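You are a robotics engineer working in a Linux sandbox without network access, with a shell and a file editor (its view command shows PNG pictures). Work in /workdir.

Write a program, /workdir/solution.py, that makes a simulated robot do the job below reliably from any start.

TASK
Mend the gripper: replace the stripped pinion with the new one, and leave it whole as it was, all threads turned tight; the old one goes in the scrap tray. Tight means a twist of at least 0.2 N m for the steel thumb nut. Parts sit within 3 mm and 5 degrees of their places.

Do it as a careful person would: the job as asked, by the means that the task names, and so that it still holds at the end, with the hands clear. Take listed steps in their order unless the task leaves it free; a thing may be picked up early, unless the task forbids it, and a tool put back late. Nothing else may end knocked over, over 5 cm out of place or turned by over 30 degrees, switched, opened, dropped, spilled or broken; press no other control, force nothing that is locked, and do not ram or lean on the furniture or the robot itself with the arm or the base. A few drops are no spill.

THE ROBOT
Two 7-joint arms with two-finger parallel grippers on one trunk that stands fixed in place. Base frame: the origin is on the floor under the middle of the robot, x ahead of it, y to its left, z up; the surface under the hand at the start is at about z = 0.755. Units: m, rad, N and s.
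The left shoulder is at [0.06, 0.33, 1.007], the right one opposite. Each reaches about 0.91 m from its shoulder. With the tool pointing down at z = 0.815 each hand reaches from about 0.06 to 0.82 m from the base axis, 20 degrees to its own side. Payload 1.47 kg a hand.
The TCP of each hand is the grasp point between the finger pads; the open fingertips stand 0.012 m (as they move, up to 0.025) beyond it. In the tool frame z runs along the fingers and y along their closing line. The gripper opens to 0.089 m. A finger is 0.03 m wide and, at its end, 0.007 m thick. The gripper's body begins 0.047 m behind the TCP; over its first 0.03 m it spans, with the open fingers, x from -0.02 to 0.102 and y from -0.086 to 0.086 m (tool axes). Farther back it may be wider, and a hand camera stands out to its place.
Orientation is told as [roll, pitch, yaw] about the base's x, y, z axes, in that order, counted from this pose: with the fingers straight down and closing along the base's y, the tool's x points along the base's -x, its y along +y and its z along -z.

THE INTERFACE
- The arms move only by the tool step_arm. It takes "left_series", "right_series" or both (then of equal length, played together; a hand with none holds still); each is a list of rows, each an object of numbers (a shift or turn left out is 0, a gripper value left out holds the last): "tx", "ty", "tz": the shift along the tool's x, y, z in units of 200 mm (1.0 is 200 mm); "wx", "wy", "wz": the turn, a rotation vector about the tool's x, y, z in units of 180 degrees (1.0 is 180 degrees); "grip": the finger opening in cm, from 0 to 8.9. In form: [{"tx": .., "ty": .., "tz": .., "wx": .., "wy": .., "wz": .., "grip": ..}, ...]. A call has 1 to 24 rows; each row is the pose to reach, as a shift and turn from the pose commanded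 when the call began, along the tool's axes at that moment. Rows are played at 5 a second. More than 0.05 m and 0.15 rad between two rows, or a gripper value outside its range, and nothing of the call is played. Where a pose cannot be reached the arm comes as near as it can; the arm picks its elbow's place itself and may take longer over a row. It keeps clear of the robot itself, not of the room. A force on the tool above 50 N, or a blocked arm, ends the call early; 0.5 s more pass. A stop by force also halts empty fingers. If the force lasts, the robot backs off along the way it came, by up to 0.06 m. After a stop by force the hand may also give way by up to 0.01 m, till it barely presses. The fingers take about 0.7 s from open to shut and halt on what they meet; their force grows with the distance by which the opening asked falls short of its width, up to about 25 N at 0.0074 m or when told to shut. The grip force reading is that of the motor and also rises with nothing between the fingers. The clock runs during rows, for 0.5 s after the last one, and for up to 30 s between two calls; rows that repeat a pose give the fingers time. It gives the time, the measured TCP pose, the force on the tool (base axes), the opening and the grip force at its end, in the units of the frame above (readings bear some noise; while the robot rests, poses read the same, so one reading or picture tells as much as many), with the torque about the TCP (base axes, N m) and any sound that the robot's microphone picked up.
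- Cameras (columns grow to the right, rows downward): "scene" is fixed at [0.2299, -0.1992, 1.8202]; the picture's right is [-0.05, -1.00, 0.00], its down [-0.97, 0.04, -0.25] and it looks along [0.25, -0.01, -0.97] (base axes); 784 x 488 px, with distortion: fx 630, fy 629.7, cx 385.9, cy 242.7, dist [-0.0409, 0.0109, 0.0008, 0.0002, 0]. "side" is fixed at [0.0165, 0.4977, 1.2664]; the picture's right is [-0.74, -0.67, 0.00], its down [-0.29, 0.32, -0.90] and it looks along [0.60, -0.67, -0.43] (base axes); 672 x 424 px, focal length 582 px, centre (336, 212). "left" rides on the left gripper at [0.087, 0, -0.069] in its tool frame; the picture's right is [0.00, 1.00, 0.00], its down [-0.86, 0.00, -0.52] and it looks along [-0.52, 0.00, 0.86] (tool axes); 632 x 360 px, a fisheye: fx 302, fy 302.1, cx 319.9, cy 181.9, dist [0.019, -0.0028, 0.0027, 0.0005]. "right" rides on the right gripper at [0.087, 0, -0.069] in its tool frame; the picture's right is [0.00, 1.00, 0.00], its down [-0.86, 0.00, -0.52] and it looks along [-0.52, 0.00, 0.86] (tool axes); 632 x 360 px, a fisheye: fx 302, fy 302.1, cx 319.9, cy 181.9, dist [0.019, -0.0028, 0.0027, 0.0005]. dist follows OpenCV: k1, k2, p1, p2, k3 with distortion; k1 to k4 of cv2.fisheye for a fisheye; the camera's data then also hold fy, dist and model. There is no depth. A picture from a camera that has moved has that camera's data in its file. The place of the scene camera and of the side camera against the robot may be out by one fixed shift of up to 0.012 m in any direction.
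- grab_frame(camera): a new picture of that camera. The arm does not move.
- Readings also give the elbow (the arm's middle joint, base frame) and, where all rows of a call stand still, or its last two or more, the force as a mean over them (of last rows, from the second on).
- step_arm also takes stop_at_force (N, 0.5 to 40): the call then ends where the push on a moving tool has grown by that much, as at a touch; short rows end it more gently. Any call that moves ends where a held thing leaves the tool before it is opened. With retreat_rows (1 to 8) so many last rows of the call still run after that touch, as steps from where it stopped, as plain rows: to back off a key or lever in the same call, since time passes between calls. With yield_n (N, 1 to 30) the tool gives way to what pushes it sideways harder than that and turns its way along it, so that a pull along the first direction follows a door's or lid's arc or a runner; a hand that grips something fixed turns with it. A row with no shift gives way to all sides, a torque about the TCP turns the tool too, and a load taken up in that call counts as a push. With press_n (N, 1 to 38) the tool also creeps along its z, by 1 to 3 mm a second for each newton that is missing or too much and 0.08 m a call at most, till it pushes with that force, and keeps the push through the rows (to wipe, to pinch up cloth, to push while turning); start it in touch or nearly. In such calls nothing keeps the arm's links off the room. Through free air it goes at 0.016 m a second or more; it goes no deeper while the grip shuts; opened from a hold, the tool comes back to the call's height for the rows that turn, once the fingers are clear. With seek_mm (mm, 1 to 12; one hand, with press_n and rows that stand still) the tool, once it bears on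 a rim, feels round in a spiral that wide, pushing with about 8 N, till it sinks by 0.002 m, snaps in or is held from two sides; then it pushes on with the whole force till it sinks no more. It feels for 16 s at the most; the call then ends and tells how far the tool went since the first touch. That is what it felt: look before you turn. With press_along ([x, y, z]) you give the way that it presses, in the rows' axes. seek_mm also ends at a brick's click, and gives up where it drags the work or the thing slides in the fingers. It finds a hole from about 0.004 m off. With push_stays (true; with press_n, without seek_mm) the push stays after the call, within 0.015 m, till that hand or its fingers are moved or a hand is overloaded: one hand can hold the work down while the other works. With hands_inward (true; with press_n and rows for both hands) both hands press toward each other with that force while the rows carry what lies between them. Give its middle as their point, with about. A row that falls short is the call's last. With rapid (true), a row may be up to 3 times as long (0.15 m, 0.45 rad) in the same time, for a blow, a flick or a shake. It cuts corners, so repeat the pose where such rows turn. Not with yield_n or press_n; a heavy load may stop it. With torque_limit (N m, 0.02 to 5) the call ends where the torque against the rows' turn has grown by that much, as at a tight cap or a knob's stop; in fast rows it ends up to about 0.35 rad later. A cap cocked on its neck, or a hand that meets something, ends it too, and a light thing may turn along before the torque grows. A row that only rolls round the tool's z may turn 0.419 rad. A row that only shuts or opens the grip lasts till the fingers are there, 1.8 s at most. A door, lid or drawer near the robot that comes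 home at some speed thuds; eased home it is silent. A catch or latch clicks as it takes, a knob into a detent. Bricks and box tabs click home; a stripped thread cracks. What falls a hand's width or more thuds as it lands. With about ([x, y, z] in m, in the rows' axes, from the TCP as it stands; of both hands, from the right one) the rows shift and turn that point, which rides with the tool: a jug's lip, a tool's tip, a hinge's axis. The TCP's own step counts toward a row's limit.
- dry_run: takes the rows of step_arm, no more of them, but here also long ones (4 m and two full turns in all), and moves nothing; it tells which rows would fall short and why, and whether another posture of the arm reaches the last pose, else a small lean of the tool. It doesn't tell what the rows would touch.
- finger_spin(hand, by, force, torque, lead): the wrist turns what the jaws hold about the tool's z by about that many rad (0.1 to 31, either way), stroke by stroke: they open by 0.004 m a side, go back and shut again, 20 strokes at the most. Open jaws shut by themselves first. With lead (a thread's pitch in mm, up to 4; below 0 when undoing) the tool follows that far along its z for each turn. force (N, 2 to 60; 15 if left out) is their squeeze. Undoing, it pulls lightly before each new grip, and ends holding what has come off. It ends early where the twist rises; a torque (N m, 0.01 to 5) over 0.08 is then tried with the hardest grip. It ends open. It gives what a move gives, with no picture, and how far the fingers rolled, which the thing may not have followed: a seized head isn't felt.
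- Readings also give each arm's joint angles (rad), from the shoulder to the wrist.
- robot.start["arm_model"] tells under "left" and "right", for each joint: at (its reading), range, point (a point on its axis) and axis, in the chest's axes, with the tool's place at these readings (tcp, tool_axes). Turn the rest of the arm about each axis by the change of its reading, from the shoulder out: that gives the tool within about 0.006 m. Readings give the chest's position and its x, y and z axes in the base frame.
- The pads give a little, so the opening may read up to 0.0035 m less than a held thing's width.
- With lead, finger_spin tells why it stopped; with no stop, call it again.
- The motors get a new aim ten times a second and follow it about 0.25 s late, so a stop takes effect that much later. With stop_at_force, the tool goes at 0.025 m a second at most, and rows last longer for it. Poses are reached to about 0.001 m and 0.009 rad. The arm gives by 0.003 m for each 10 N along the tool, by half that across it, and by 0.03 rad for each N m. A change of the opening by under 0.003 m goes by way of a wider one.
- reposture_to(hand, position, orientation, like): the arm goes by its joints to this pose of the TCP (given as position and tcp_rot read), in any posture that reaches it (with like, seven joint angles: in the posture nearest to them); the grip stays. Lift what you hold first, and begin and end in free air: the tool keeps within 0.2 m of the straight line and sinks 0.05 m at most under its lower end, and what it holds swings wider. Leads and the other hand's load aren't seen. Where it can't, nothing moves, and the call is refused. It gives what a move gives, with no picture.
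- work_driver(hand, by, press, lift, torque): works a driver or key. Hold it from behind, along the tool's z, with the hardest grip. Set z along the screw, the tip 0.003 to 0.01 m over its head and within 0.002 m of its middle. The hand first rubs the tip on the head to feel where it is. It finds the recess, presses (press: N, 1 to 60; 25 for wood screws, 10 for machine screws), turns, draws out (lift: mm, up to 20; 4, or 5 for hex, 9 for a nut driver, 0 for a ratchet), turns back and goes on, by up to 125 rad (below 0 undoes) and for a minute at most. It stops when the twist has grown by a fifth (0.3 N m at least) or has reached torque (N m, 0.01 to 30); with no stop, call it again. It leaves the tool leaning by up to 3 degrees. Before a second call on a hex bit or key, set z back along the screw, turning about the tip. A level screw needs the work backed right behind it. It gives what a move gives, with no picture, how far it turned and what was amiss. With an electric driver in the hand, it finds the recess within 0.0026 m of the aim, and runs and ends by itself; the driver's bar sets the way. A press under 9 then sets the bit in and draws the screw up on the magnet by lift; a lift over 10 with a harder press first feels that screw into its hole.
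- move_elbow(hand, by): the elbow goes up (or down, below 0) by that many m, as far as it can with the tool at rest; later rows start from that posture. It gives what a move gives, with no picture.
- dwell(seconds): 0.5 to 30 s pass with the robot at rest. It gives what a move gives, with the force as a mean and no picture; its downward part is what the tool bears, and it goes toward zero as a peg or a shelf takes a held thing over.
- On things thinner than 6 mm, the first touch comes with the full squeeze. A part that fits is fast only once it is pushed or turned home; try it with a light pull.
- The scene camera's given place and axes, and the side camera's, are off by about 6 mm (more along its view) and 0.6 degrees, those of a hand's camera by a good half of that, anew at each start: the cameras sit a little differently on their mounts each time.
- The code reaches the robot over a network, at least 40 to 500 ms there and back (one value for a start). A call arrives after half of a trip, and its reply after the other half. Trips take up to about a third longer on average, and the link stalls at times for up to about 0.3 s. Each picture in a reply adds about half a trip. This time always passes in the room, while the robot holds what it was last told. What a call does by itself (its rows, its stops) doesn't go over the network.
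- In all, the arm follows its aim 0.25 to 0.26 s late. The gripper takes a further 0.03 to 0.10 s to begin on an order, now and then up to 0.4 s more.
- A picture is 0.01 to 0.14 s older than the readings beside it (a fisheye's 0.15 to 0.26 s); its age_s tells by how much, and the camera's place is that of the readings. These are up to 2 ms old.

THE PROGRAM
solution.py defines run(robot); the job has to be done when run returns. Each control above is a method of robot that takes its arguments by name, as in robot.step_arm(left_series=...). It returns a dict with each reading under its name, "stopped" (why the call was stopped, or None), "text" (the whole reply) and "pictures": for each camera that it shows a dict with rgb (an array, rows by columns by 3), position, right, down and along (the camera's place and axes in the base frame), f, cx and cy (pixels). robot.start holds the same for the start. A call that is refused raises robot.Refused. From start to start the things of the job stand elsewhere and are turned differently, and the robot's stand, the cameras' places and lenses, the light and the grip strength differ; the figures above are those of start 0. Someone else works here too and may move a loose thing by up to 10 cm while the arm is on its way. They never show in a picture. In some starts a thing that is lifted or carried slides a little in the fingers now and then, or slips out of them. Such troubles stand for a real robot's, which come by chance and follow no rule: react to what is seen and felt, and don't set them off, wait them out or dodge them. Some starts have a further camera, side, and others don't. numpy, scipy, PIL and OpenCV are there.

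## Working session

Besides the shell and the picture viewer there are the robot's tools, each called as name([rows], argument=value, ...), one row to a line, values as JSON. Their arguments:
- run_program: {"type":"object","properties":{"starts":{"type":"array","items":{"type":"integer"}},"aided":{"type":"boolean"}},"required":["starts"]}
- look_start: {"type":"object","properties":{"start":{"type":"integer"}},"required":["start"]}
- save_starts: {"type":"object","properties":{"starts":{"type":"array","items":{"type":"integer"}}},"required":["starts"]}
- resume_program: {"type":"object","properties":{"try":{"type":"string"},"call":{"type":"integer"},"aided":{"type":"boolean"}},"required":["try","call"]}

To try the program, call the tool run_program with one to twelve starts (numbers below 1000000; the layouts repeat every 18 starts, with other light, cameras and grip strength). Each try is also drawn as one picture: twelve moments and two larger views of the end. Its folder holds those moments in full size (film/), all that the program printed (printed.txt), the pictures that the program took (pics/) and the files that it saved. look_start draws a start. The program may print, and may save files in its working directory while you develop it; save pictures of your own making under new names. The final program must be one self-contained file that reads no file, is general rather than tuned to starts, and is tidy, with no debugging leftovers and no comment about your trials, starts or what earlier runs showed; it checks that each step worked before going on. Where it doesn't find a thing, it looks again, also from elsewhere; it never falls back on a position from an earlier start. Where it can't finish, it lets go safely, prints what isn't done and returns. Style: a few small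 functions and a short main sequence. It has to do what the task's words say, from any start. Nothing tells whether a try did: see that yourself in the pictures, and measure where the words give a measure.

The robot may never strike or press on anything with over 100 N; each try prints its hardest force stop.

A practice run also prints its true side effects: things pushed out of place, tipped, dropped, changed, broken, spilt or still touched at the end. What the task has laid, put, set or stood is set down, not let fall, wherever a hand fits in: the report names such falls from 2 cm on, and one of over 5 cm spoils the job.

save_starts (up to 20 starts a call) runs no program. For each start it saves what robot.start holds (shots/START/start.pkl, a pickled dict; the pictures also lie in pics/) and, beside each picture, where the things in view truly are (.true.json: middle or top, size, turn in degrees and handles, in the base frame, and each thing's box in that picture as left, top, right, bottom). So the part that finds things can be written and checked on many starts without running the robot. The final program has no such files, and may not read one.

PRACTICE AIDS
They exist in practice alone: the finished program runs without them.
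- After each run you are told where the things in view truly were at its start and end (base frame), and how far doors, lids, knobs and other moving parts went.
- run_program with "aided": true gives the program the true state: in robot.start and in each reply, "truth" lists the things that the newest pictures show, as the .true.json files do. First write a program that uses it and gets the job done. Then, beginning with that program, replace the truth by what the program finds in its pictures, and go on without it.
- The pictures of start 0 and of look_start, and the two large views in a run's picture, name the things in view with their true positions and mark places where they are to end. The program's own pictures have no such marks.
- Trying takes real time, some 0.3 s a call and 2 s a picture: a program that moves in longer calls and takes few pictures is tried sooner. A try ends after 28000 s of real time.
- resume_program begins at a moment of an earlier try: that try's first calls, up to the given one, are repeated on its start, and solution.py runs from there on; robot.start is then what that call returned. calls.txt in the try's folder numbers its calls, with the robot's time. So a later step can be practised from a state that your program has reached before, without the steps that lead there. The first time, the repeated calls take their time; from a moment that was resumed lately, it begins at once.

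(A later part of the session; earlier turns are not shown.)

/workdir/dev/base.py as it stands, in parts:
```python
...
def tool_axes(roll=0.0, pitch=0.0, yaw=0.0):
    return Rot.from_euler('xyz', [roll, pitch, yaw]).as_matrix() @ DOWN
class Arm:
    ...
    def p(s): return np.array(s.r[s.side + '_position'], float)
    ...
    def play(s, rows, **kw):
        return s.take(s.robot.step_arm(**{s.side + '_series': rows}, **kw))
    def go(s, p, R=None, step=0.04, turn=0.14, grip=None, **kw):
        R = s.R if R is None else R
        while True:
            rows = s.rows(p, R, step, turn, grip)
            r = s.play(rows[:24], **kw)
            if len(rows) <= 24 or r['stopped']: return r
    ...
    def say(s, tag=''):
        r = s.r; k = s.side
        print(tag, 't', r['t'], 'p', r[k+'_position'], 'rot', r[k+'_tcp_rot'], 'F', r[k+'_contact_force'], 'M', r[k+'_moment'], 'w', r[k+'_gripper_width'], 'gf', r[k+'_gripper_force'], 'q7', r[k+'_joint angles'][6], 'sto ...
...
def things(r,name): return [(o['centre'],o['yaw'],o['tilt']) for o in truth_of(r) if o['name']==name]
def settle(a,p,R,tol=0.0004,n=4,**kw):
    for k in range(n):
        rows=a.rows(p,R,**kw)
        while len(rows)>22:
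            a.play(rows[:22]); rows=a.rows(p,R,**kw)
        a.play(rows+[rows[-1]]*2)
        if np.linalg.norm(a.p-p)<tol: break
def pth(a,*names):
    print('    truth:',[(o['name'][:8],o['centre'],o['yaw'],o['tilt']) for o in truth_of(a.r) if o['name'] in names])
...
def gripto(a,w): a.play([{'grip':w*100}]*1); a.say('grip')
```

```bash
cd /workdir; d=$(ls -d runs/* | tail -1); echo $d; head -52 $d/printed.txt | cut -c1-215; tail -3 $d/calls.txt
```

```text
runs/010_start4
pinion (0, 0, 0) from [0.1 0. ] to [-4.000e-01  1.000e-01  8.529e+02] F [-0.7  0.1  4.7] stop False [([0.57, -0.07, 0.827], 91.0, 0)]
pinion (0, 0.8, 0) from [-0.2  0.6] to [-2.000e-01  8.000e-01  8.971e+02] F [ 0.4 -0.2  0.4] stop True [([0.571, -0.069, 0.871], 91.0, 0)]
pinion (0, 1.6, 0) from [-0.7  1.2] to [0.00e+00 6.00e-01 8.97e+02] F [0.  0.3 0.7] stop True [([0.57, -0.069, 0.871], 90.0, 0)]
pinion (-1.6, 0, 0) from [-1.2  0.7] to [-1.100e+00  3.000e-01  8.964e+02] F [ 0.4  0.  -0.5] stop True [([0.57, -0.07, 0.871], 90.0, 0)]
pinion (0, 0, 3) from [-0.5 -0.3] to [-4.000e-01 -1.000e-01  8.617e+02] F [-1.1  0.1  0.1] stop True [([0.57, -0.07, 0.836], 93.0, 1)]
pinion (0, 0, 6) from [-0.6 -0.7] to [-2.000e-01  1.000e-01  8.727e+02] F [-1.4  0.7  0.4] stop True [([0.57, -0.07, 0.847], 96.0, 0)]
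pinion (0, 0, 10) from [0.2 0.3] to [2.000e-01 1.000e+00 8.968e+02] F [-1.  -0.7  0.7] stop True [([0.571, -0.069, 0.871], 100.0, 0)]
pinion in t 425.8 p [0.5694, -0.0705, 0.8528] rot [0.005, -0.005, 0.007] F [-0.5, -1.3, 3.1] M [0.02, 0.05, 0.0] w 0.0191 gf 28.1 q7 -1.972 stop None
grip t 427.2 p [0.5694, -0.0706, 0.8527] rot [0.005, -0.005, 0.007] F [0.3, 0.7, 0.7] M [0.02, 0.01, -0.02] w 0.0304 gf 0.1 q7 -1.972 stop None
    truth: [('pinion', [0.57, -0.07, 0.827], 90.0, 0)]
grip t 438.5 p [0.4205, -0.1714, 0.7818] rot [-0.005, 0.002, -0.002] F [-0.1, -0.5, 1.5] M [-0.03, 0.01, -0.01] w 0.0171 gf 27.7 q7 -1.799 stop None
    truth: [('bronze s', [0.571, -0.07, 0.91], -90.0, 0)]
bronze sleeve (0, 0, 0) from [ 0.2 -0.3] to [ 3.000e-01 -5.000e-01  8.656e+02] F [0.5 1.3 0.4] stop True [([0.57, -0.07, 0.846], -90.0, 0)]
bronze sleeve (0, 1, 0) from [-0.5  0.6] to [-1.000e-01  4.000e-01  8.655e+02] F [ 1.3 -0.8  0.2] stop True [([0.57, -0.07, 0.846], -90.0, 0)]
bronze sleeve (0, 1.8, 0) from [-0.3  1.4] to [3.000e-01 5.000e-01 8.654e+02] F [ 0.9 -4.   1.9] stop True [([0.57, -0.07, 0.846], -90.0, 0)]
bronze sleeve (-1.8, 0, 0) from [-2.2 -0.1] to [-2.000e+00  2.000e-01  8.874e+02] F [-0.5  0.2  0.3] stop True [([0.568, -0.07, 0.868], -89.0, 0)]
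sleeve in t 477.8 p [0.5704, -0.0703, 0.8654] rot [0.002, 0.002, -0.003] F [0.2, 0.4, 4.9] M [-0.05, 0.07, 0.01] w 0.0171 gf 27.7 q7 -1.977 stop None
grip t 479.3 p [0.5703, -0.0703, 0.8654] rot [0.0, 0.006, -0.002] F [0.0, -0.3, -0.6] M [0.01, 0.01, 0.03] w 0.0301 gf 0.1 q7 -1.981 stop None
    truth: [('bronze s', [0.57, -0.07, 0.845], -90.0, 0)]
grip t 491.3 p [0.4056, 0.0022, 0.7818] rot [-0.002, 0.005, -1.431] F [0.5, 1.2, 0.1] M [0.03, 0.02, -0.02] w 0.028 gf 27.6 q7 -0.14 stop None
    truth: [('bearing ', [0.572, -0.069, 0.91], -90.0, 0)]
bearing bridge (0, 0, 0) from [-0.5 -0.2] to [0.000e+00 2.000e-01 8.854e+02] F [ 0.7 -1.3 -1.2] stop True [([0.57, -0.07, 0.863], -90.0, 0)]
bearing bridge (0, 1, 0) from [-0.1  0.5] to [-1.000e-01  8.000e-01  9.002e+02] F [-0.4 -1.2 -0.3] stop True [([0.57, -0.069, 0.878], -90.0, 0)]
bearing bridge (0, 1.8, 0) from [0.8 2. ] to [6.000e-01 2.600e+00 9.016e+02] F [-0.8  1.1  0.4] stop True [([0.571, -0.067, 0.88], -90.0, 0)]
bearing bridge (-1, 0, 0) from [-1.2 -0.8] to [-4.000e-01 -6.000e-01  8.796e+02] F [ 1.   0.2 -0.4] stop True [([0.57, -0.07, 0.858], -90.0, 0)]
bearing bridge (-1.8, 0, 0) from [-2.4  0.3] to [-2.800e+00  8.000e-01  9.016e+02] F [0.  0.5 0.1] stop True [([0.567, -0.069, 0.879], -90.0, 0)]
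bearing bridge (0, 0, 1) from [-0.2 -0.2] to [ 1.000e-01 -1.000e-01  8.795e+02] F [ 0.8  0.6 -0.2] stop True [([0.57, -0.07, 0.858], -89.0, 0)]
bearing bridge (0, 0, 2) from [ 0.3 -0.3] to [-1.000e-01 -5.000e-01  9.008e+02] F [-0.2 -0.9  0.9] stop True [([0.57, -0.07, 0.879], -88.0, 0)]
bridge in t 550.6 p [0.5697, -0.0699, 0.8793] rot [-0.004, 0.0, -1.566] F [0.8, 0.7, 0.3] M [-0.06, 0.0, 0.03] w 0.028 gf 28.0 q7 -0.48 stop stopped in row 9 (right hand): the force on the tool changed by as much as
grip t 551.7 p [0.5697, -0.0699, 0.8792] rot [-0.002, 0.0, -1.566] F [-1.0, -0.3, -0.6] M [-0.01, 0.0, -0.02] w 0.0396 gf 0.1 q7 -0.485 stop None
    truth: [('bearing ', [0.57, -0.07, 0.857], -90.0, 0)]
grip t 564.3 p [0.4431, 0.0714, 0.7825] rot [0.0, -0.004, 0.003] F [0.4, 0.0, 0.4] M [0.02, -0.01, 0.0] w 0.0255 gf 27.5 q7 -1.614 stop None
    truth: [('steel th', [0.45, 0.026, 0.762], 81.0, 0), ('steel th', [0.57, -0.02, 0.908], 73.0, 1)]
steel thumb nut (0, 0, 0) from [-0.8  0.7] to [ 7.000e-01 -1.000e-01  8.958e+02] F [ 3.4  0.8 -0.2] stop True [([0.45, 0.026, 0.762], 81.0, 0), ([0.57, -0.018, 0.875], 74.0, 0)]
steel thumb nut (0, 0.8, 0) from [0.2 0.9] to [ 7.000e-01 -1.000e-01  8.955e+02] F [ 0.4 -0.6  0.3] stop True [([0.45, 0.026, 0.762], 81.0, 0), ([0.57, -0.018, 0.875], 73.0, 0)]
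steel thumb nut (0, 1.6, 0) from [-0.3  1.5] to [8.000e-01 1.000e-01 8.955e+02] F [ 0.5 -2.5  1.3] stop True [([0.45, 0.026, 0.762], 81.0, 0), ([0.57, -0.018, 0.875], 73.0, 0)]
steel thumb nut (-1.6, 0, 0) from [-1.6  0. ] to [4.000e-01 2.000e-01 8.955e+02] F [3.1 1.  0.4] stop True [([0.45, 0.026, 0.762], 81.0, 0), ([0.57, -0.018, 0.875], 74.0, 0)]
steel thumb nut (0, -2.4, 0) from [-0.9 -3.2] to [-8.000e-01 -2.500e+00  9.025e+02] F [-0.3  0.4  0.5] stop True [([0.45, 0.026, 0.762], 81.0, 0), ([0.569, -0.021, 0.882], 74.0, 0)]
nut on t 603.6 p [0.5706, -0.0181, 0.8956] rot [0.002, 0.0, -0.002] F [-0.4, 0.9, 1.7] M [-0.05, -0.02, -0.03] w 0.0255 gf 27.3 q7 -1.993 stop stopped in row 5 (right hand): the force on the tool changed by as much 
0 3.1 [ 0.5695 -0.0182  0.8951] [-0.002, -0.003, -3.1] [-2.7 -1.7  1.5] [0.0, 0.05, 0.01] [([0.45, 0.026, 0.762], 81.0, 0), ([0.57, -0.018, 0.874], -103.0, 0)] None
1 6.2 [ 0.5703 -0.018   0.8937] [-0.002, 0.002, -3.1] [ 0.2 -1.2  0.9] [0.04, -0.01, -0.06] [([0.45, 0.026, 0.762], 81.0, 0), ([0.57, -0.018, 0.874], 79.0, 0)] None
2 9.3 [ 0.57   -0.0181  0.8932] [-0.002, -0.004, -3.101] [-0.4 -1.8 -1. ] [0.04, 0.01, -0.02] [([0.45, 0.026, 0.762], 81.0, 0), ([0.57, -0.018, 0.873], -99.0, 0)] None
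3 12.4 [ 0.5692 -0.0179  0.8934] [0.004, -0.002, -3.103] [-3.  -3.2  1.7] [-0.09, 0.06, 0.02] [([0.45, 0.026, 0.762], 81.0, 0), ([0.57, -0.018, 0.873], 80.0, 0)] None
4 15.5 [ 0.5703 -0.0181  0.8927] [-0.002, -0.002, -3.098] [ 0.2 -0.3  0.7] [0.04, 0.0, 0.02] [([0.45, 0.026, 0.762], 81.0, 0), ([0.57, -0.018, 0.872], -98.0, 0)] None
5 18.6 [ 0.5698 -0.0181  0.8925] [-0.002, -0.004, -3.103] [-2.8 -1.9 -0.3] [0.02, 0.1, 0.02] [([0.45, 0.026, 0.762], 81.0, 0), ([0.57, -0.018, 0.872], 83.0, 0)] None
6 21.7 [ 0.5699 -0.0181  0.8918] [-0.001, -0.003, -3.098] [-0.4 -0.8  0.4] [0.04, -0.01, -0.05] [([0.45, 0.026, 0.762], 81.0, 0), ([0.57, -0.018, 0.871], -95.0, 0)] None
7 24.8 [ 0.5697 -0.0179  0.8907] [0.0, -0.003, -3.1] [-2.4 -1.5  0.7] [-0.01, 0.12, 0.0] [([0.45, 0.026, 0.762], 81.0, 0), ([0.57, -0.018, 0.871], 87.0, 0)] None
8 27.9 [ 0.57   -0.018   0.8905] [-0.003, 0.0, -3.098] [-0.1  0.7  0.2] [-0.14, -0.05, 0.0] [([0.45, 0.026, 0.762], 81.0, 0), ([0.57, -0.018, 0.871], -91.0, 0)] None
9 31.0 [ 0.5703 -0.018   0.8904] [-0.002, 0.002, -3.1] [ 0.  -0.6  0.5] [0.08, 0.0, 0.0] [([0.45, 0.026, 0.762], 81.0, 0), ([0.57, -0.018, 0.87], 92.0, 0)] None
10 34.1 [ 0.5701 -0.0181  0.89  ] [-0.003, 0.0, -3.1] [0.  0.4 0.5] [0.02, -0.01, -0.04] [([0.45, 0.026, 0.762], 81.0, 0), ([0.57, -0.018, 0.87], -86.0, 0)] None
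11 37.2 [ 0.5691 -0.018   0.8888] [-0.002, -0.005, -3.101] [-1.4 -1.5  0.8] [0.04, 0.02, -0.02] [([0.45, 0.026, 0.762], 81.0, 0), ([0.57, -0.018, 0.869], 97.0, 0)] None
12 40.3 [ 0.5703 -0.0179  0.8878] [-0.004, 0.003, -0.723] [-1.1  0.2 -0.3] [-0.08, 0.0, -0.13] [([0.45, 0.026, 0.762], 81.0, 0), ([0.57, -0.018, 0.869], 63.0, 0)] stopped in row 5 (right hand): the torque grew by th
403 666.6 s step_arm
404 669.8 s step_arm
405 671.5 s step_arm
```

```bash
cd /workdir
grep -h -o '"name": "\(pinion\|scrap tray\)"[^}]*' shots/5/pics/000_scene.true.json shots/1/pics/000_scene.true.json
cat > dev/e8.py <<'EOF'
def probe(a,B,ztop,zend,offs,name,yaw0=0):
    for dx,dy,dyaw in offs:
        R=tool_axes(yaw=yaw0+np.radians(dyaw))
        T=B+[dx/1000,dy/1000,ztop]
        settle(a,T,R,n=3)
        p0=a.p; t0=a.r['t']
        r=a.go(a.p-[0,0,ztop-zend],a.R,step=0.004,stop_at_force=8)
        print(name,(dx,dy,dyaw),'from',np.round((p0-B)[:2]*1000,1).tolist(),'to',np.round((a.p-B)*1000,1).tolist(),'stop',bool(r['stopped']),things(a.r,name))
        if a.p[2]>zend+0.012+(0.012 if name=='pinion' else 0):
            t1=time.time()
            r=a.play([{}]*2,press_n=10,seek_mm=5)
            print('    seek',np.round((a.p-B)*1000,1).tolist(),a.f,round(a.r['t']-t0,1),round(time.time()-t1),r['stopped'],things(a.r,name),{k:v for k,v in r.items() if not k.startswith(('left','right','chest')) and k not in('text','truth','pictures','t','stopped')})
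        if a.p[2]>zend+0.005:
            for k in range(2):
                amp=np.radians(8 if name=='pinion' else 2.5)
                rows=[{'wz':amp/np.pi*np.sin(2*np.pi*i/20)} for i in range(1,21)]
                r=a.play(rows,press_n=8)
                print('    wig',np.round((a.p-B)*1000,1).tolist(),a.r['right_tcp_rot'],a.f,a.r['right_moment'],round(a.r['t']-t0,1),r['stopped'],things(a.r,name))
                if a.p[2]<zend+0.005: break
        a.go([a.p[0],a.p[1],ztop],a.R,step=0.01)
def pick(a,P,R,z,w):
    a.go([a.p[0],a.p[1],0.93],a.R); a.go([P[0],P[1],0.93],R,grip=w); a.go([P[0],P[1],z+0.03],R); settle(a,np.array([P[0],P[1],z]),R); gripto(a,0.0); a.go([P[0],P[1],0.93],R)
def run(robot):
    a = Arm(robot, 'right')
    B=np.array([0.57,-0.07,0])
    R0=tool_axes()
    probe(a,B,0.904,0.850,[(0,1.6,0),(-2.5,0,0),(0,0,4),(2,-1,-7)],'pinion')
    settle(a,B+[0,0,0.904],R0); a.go(B+[0,0,0.85],R0,step=0.004,stop_at_force=8); a.say('pinion in'); gripto(a,0.03); a.go(B+[0,0,0.905],R0); pth(a,'pinion')
    pick(a,[0.42,-0.171],R0,0.782,0.03)
    a.go(B+[0,0,0.93],R0)
    probe(a,B,0.894,0.862,[(-2.5,0,0)],'bronze sleeve')
    settle(a,B+[0,0,0.894],R0); a.go(B+[0,0,0.862],R0,step=0.004,stop_at_force=6); a.say('sleeve in'); gripto(a,0.03); a.go(B+[0,0,0.905],R0); pth(a,'bronze sleeve')
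    pick(a,[0.406,0.003],tool_axes(yaw=np.radians(-82)),0.7815,0.04)
    R=tool_axes(yaw=-np.pi/2)
    a.go(B+[0,0,0.93],R)
    probe(a,B,0.908,0.876,[(0,2,0),(-2,0,0),(0,0,2)],'bearing bridge',-np.pi/2)
EOF
cat dev/base.py dev/e8.py > solution.py
```

```text
"name": "pinion", "centre": [0.51, 0.238, 0.771], "size": [0.036, 0.036, 0.024], "yaw": -94.0, "tilt": 16, "foot_top_z": [0.754, 0.788], "box": [308, 207, 327, 223]
"name": "scrap tray", "centre": [0.38, 0.44, 0.769], "size": [0.13, 0.11, 0.028], "yaw": -90.0, "tilt": 0, "foot_top_z": [0.755, 0.783], "box": [207, 297, 311, 398]
"name": "pinion", "centre": [0.56, -0.319, 0.767], "size": [0.036, 0.036, 0.024], "yaw": -78.0, "tilt": 0, "foot_top_z": [0.755, 0.779], "box": [293, 315, 317, 339]
"name": "scrap tray", "centre": [0.546, 0.074, 0.773], "size": [0.13, 0.11, 0.028], "yaw": -8.0, "tilt": 4, "foot_top_z": [0.755, 0.791], "box": [510, 301, 597, 401]
```

resume_program(try="009_start4", call=212, aided=true)

```text
start 4: the program ran to its end; ended at 527 s after 80 calls; force stops 0; side effects: gr bridge is still touched; picture: runs/011_start4/film.png
truly, at the start (base frame, m): pinion middle [0.464, -0.298, 0.767], turned 81.0 degrees; bronze sleeve middle [0.57, -0.07, 0.845], turned -90.0 degrees; bearing bridge middle [0.57, -0.07, 0.857], turned -90.0 degrees; steel thumb nut middle [0.57, -0.018, 0.869], turned -90.0 degrees; steel thumb nut middle [0.57, -0.122, 0.869], turned -90.0 degrees; stripped pinion middle [0.57, -0.07, 0.827], turned -90.0 degrees; scrap top [0.53, 0.14, 0.759], turned -90.0 degrees; scrap tray middle [0.53, 0.14, 0.769], turned -90.0 degrees
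truly, at the end (base frame, m): pinion middle [0.57, -0.07, 0.827], turned 90.0 degrees; bronze sleeve middle [0.57, -0.07, 0.845], turned -89.0 degrees; bearing bridge middle [0.57, -0.069, 0.888], turned -90.0 degrees; steel thumb nut middle [0.45, 0.026, 0.762], turned 82.0 degrees; steel thumb nut middle [0.442, 0.071, 0.762], turned 73.0 degrees; stripped pinion middle [0.53, 0.139, 0.771], turned -89.0 degrees; scrap top [0.53, 0.14, 0.759], turned -90.0 degrees; scrap tray middle [0.53, 0.14, 0.769], turned -90.0 degrees; gripper leaflet middle [0.66, -0.377, 0.888], turned -90.0 degrees; teaspoon middle [0.945, 0.04, 0.747], turned 8.0 degrees; milk jug middle [0.935, 0.17, 0.79], turned 100.0 degrees
 90.0, 0)]
grip t 458.6 p [0.4197, -0.1712, 0.7819] rot [0.0, 0.002, -0.003] F [1.0, 0.6, -0.3] M [0.04, 0.01, 0.0] w 0.0169 gf 28.1 q7 -1.822 stop None
bronze sleeve (-2.5, 0, 0) from [-2.2, -0.4] to [-1.1, -0.2, 865.5] stop False [([0.57, -0.07, 0.846], -89.0, 0)]
sleeve in t 476.0 p [0.5696, -0.0695, 0.8657] rot [-0.002, 0.005, 0.002] F [-1.2, -0.6, 1.2] M [-0.03, -0.02, -0.01] w 0.0169 gf 27.3 q7 -2.016 stop stopped in row 9 (right hand): the force on the tool changed by as much as was asked; the commanded pose now lies on the row's line, as far along as the tool got
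grip t 477.0 p [0.5697, -0.0695, 0.8657] rot [0.0, 0.005, 0.002] F [-0.1, -0.7, 0.4] M [0.02, 0.01, 0.01] w 0.03 gf 0.0 q7 -2.016 stop None
    truth: [('bronze s', [0.57, -0.07, 0.845], -89.0, 0)]
grip t 490.7 p [0.4063, 0.0031, 0.7808] rot [-0.003, 0.002, -1.431] F [-0.8, 0.8, 1.1] M [0.04, 0.01, 0.0] w 0.0279 gf 27.2 q7 -0.208 stop None
bearing bridge (0, 2, 0) from [-0.2, 2.3] to [0.7, 1.4, 899.6] stop True [([0.571, -0.069, 0.878], -90.0, 0)]
    seek [-0.1, 0.6, 879.2] [0.  0.1 1. ] 5.1 6 stopped in row 2 (right hand): it sank and bears again, or is held from two sides; the commanded pose is now the measured one [([0.57, -0.07, 0.858], -90.0, 0)] {'the right tool went since the first touch': [-0.0007, -0.0006, -0.0207], 'stopped in row 2 (right hand)': 'it sank and bears again, or is held from two sides; the commanded pose is now the measured one'}
bearing bridge (-2, 0, 0) from [-2.0, 0.1] to [-2.6, 1.3, 900.8] stop True [([0.567, -0.069, 0.879], -90.0, 0)]
    seek [-0.1, 0.7, 879.1] [ 0.1 -1.2  0.6] 5.7 8 stopped in row 2 (right hand): it sank and bears again, or is held from two sides; the commanded pose is now the measured one [([0.57, -0.07, 0.858], -90.0, 0)] {'the right tool went since the first touch': [0.0023, -0.0003, -0.022], 'stopped in row 2 (right hand)': 'it sank and bears again, or is held from two sides; the commanded pose is now the measured one'}
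bearing bridge (0, 0, 2) from [0.4, -0.5] to [1.0, 0.7, 899.6] stop True [([0.571, -0.07, 0.878], -88.0, 2)]
    seek [-0.5, -0.2, 878.3] [-0.2  0.1 -0.2] 8.0 13 stopped in row 2 (right hand): it sank and bears again, or is held from two sides; the commanded pose is now the measured one [([0.57, -0.07, 0.858], -90.0, 0)] {'the right tool went since the first touch': [-0.0011, -0.0011, -0.02], 'stopped in row 2 (right hand)': 'it sank and bears again, or is held from two sides; the commanded pose is now the measured one'}
```

```bash
cd /workdir; d=$(ls -d runs/* | tail -1); echo $d; head -14 $d/printed.txt | cut -c1-420
```

```text
runs/011_start4
pinion (0, 1.6, 0) from [0.1, 1.5] to [0.2, 0.9, 897.1] stop True [([0.571, -0.069, 0.871], 91.0, 0)]
    seek [-0.8, 0.3, 852.7] [0.7 0.  0.1] 6.7 9 stopped in row 2 (right hand): it sank and bears again, or is held from two sides; the commanded pose is now the measured one [([0.57, -0.07, 0.827], 91.0, 0)] {'the right tool went since the first touch': [-0.0008, -0.0004, -0.0442], 'stopped in row 2 (right hand)': 'it sank and bears again, or is held from two sides; the commanded pose is now the measured one'}
pinion (-2.5, 0, 0) from [-2.7, 0.1] to [-1.3, 0.5, 873.1] stop True [([0.57, -0.07, 0.847], 90.0, 1)]
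    wig [-1.3, 0.6, 855.5] [-0.007, -0.007, 0.007] [ 2.1 -2.8  3.9] [-0.06, -0.04, 0.19] 7.5 None [([0.57, -0.07, 0.83], 88.0, 1)]
    wig [-2.0, 0.3, 851.4] [-0.005, -0.009, 0.009] [ 1.9 -2.8  8.5] [-0.1, -0.01, 0.21] 12.2 None [([0.57, -0.07, 0.827], 88.0, 0)]
pinion (0, 0, 4) from [-0.5, -0.1] to [-1.1, 0.1, 894.7] stop True [([0.571, -0.07, 0.871], 92.0, 2)]
    seek [-1.7, 0.3, 851.2] [-1.7  0.3  0.1] 11.4 16 stopped in row 2 (right hand): it sank and bears again, or is held from two sides; the commanded pose is now the measured one [([0.57, -0.07, 0.827], 91.0, 0)] {'the right tool went since the first touch': [0.0001, 0.0001, -0.0027], 'stopped in row 2 (right hand)': 'it sank and bears again, or is held from two sides; the commanded pose is now the measured one'}
pinion (2, -1, -7) from [2.5, -1.0] to [2.7, -0.7, 896.7] stop True [([0.575, -0.071, 0.873], 80.0, 3)]
    seek [-1.7, 0.6, 870.9] [ 0.2 -0.4  1.6] 8.7 12 stopped in row 2 (right hand): it sank and bears again, or is held from two sides; the commanded pose is now the measured one [([0.57, -0.07, 0.847], 80.0, 2)] {'the right tool went since the first touch': [-0.0045, 0.0012, -0.0256], 'stopped in row 2 (right hand)': 'it sank and bears again, or is held from two sides; the commanded pose is now the measured one'}
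    wig [-1.0, 0.3, 859.8] [-0.011, -0.014, -0.122] [-1.1 -2.4  7.7] [-0.05, 0.03, 0.13] 13.4 None [([0.57, -0.07, 0.836], 86.0, 1)]
    wig [-0.7, 0.1, 850.4] [-0.005, -0.008, -0.119] [-1.  -3.1  7.1] [0.04, 0.07, 0.22] 18.1 None [([0.57, -0.07, 0.827], 88.0, 0)]
pinion in t 446.6 p [0.5694, -0.0699, 0.8702] rot [0.003, 0.002, -0.005] F [-0.3, -0.5, 0.1] M [0.0, 0.02, -0.01] w 0.0191 gf 28.1 q7 -2.005 stop stopped in row 11 (right hand): the force on the tool changed by as much as was asked; the commanded pose now lies on the row's line, as far along as the tool got
grip t 447.7 p [0.5706, -0.07, 0.8703] rot [0.003, 0.002, -0.005] F [-0.8, 0.0, 0.1] M [0.02, -0.02, -0.01] w 0.0306 gf 0.1 q7 -2.007 stop None
    truth: [('pinion', [0.57, -0.07, 0.827], 90.0, 0)]
```

```bash
cd /workdir
cat > dev/hand.py <<'EOF'
import numpy as np, cv2, pickle, time
from scipy.spatial.transform import Rotation
UP = np.array([0.0, 0.0, 1.0])
class Trouble(Exception): pass
def wrap(a): return (a + np.pi) % (2 * np.pi) - np.pi
def tool_axes(heading, lean=0.0):
    return Rotation.from_euler("ZXY", [heading, np.pi, lean]).as_matrix()
class Hand:
    def __init__(self, robot, side):
        self.robot, self.side = robot, side
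        self.shoulder = np.add(robot.start["arm_model"][side]["point"][0], robot.start["chest position"])
        self.reading = robot.start
        self.heading = np.pi if side == "right" else -np.pi
        self.adopt()
    def read(self, name): return np.array(self.reading[f"{self.side}_{name}"], float)
    @property
    def position(self): return self.read("position")
    @property
    def axes(self): return Rotation.from_euler("xyz", self.read("tcp_rot")).as_matrix() @ tool_axes(np.pi)
    def adopt(self):
        self.aim, self.aim_axes = self.position, self.axes
        self.heading += wrap(np.arctan2(self.aim_axes[0, 1], -self.aim_axes[1, 1]) - self.heading)
        self.lean = np.arctan2(self.aim_axes[2, 0], -self.aim_axes[2, 2])
    def play(self, poses, grip=None, **options):
        for first in range(0, len(poses), 20):
            rows = []
            for place, heading, lean in poses[first:first + 20]:
                shift = self.aim_axes.T @ (place - self.aim) / 0.2
                turn = Rotation.from_matrix(self.aim_axes.T @ tool_axes(heading, lean)).as_rotvec() / np.pi
                rows.append(dict(zip(("tx", "ty", "tz", "wx", "wy", "wz"), [*shift.tolist(), *turn.tolist()])))
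            if grip is not None: rows[0]["grip"] = 100 * grip
            self.reading = self.robot.step_arm(**{f"{self.side}_series": rows}, **options)
            self.aim, self.heading, self.lean, self.aim_axes = place, heading, lean, tool_axes(heading, lean)
            if self.reading["stopped"]:
                self.adopt(); return False
        return True
    def move(self, place, heading=None, lean=0.0, stride=0.04, **options):
        heading = self.heading if heading is None else heading
        start, end = np.r_[self.aim, self.heading, self.lean], np.r_[place, heading, lean]
        count = 1 + int(max(np.linalg.norm((end - start)[:3]) / stride, np.linalg.norm((end - start)[3:]) / 0.14))
        path = [start + (end - start) * min(k / count, 1) for k in range(1, count + 3)]
        return self.play([(p[:3], p[3], p[4]) for p in path], **options)
    def snap(self, tag):
        r = self.robot.grab_frame(camera=self.side)
        pic = dict(r['pictures'][self.side], tag=tag, p=self.position, R=self.axes, w=float(self.read('gripper_width')), truth=r.get('truth'), side=self.side)
        LOG.append(pic); return pic
LOG=[]
EOF
cat > dev/c1.py <<'EOF'
def run(robot):
    T=robot.start['truth']
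    B=np.array([o for o in T if o['name']=='bearing bridge'][0]['centre'])
    hands={s:Hand(robot,s) for s in ('left','right')}
    h=min(hands.values(),key=lambda h:np.linalg.norm((h.shoulder-B)[:2])); o=[x for x in hands.values() if x is not h][0]
    def say(h,t): print(t,h.side,np.round(h.position-h.aim,4),h.reading['t'],h.read('joint angles'),h.read('elbow'),h.reading['stopped'])
    sg=1 if h.side=='right' else -1
    o.move(np.array([0.3,np.sign(o.shoulder[1])*0.52,1.15]),np.radians(sg*-135)); say(o,'park')
    C=np.array([B[0],B[1],0.87])
    for tag,d,hd in [('survey',[-0.17,0,0.17],180),('survey',[-0.17,-0.2,0.17],180),('cal',[0,0,0.13],180),('cal',[0,0,0.06],180),('cal',[0.02,0.02,0.07],135),('cal',[0,0,0.07],90),('cal',[0,0.03,0.08],20 if sg>0 else -90)]:
        if abs(h.heading-np.radians(sg*hd))>2: h.move(h.aim+[0,0,0.05]); h.move(C+d+[0,0,0.05],np.radians(sg*hd))
        h.move(C+d,np.radians(sg*hd)); say(h,tag); h.snap(tag)
    h.move(C+[0,0.03,0.13]); h.move(C+[0,0.03,0.13],np.radians(sg*90)); 
    h.move(C+[0,0,0.03],grip=0); h.move(C+[0,0,0.0],stride=0.003,stop_at_force=3); say(h,'touch'); print(h.position)
    h.move(C+[0,0,0.13],grip=0.089)
    P=[o for l in LOG for o in l['truth'] if o['name']=='pinion']
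    if P:
        P=np.array(P[0]['centre'])
        hd=np.radians(sg*150) if P[0]<B[0]+0.05 else 0.0
        h.move(np.array([P[0],P[1],1.0]),hd); h.snap('pinhigh')
        h.move(np.array([P[0],P[1],0.92])); say(h,'pin'); h.snap('pin')
        h.move(np.array([P[0],P[1],0.84]),grip=0.04); say(h,'pin'); h.snap('pin')
        h.move(np.array([P[0],P[1],1.0]))
    pickle.dump(LOG,open('log.pkl','wb'))
EOF
cat dev/hand.py dev/c1.py > solution.py
```

```text
(no output)
```

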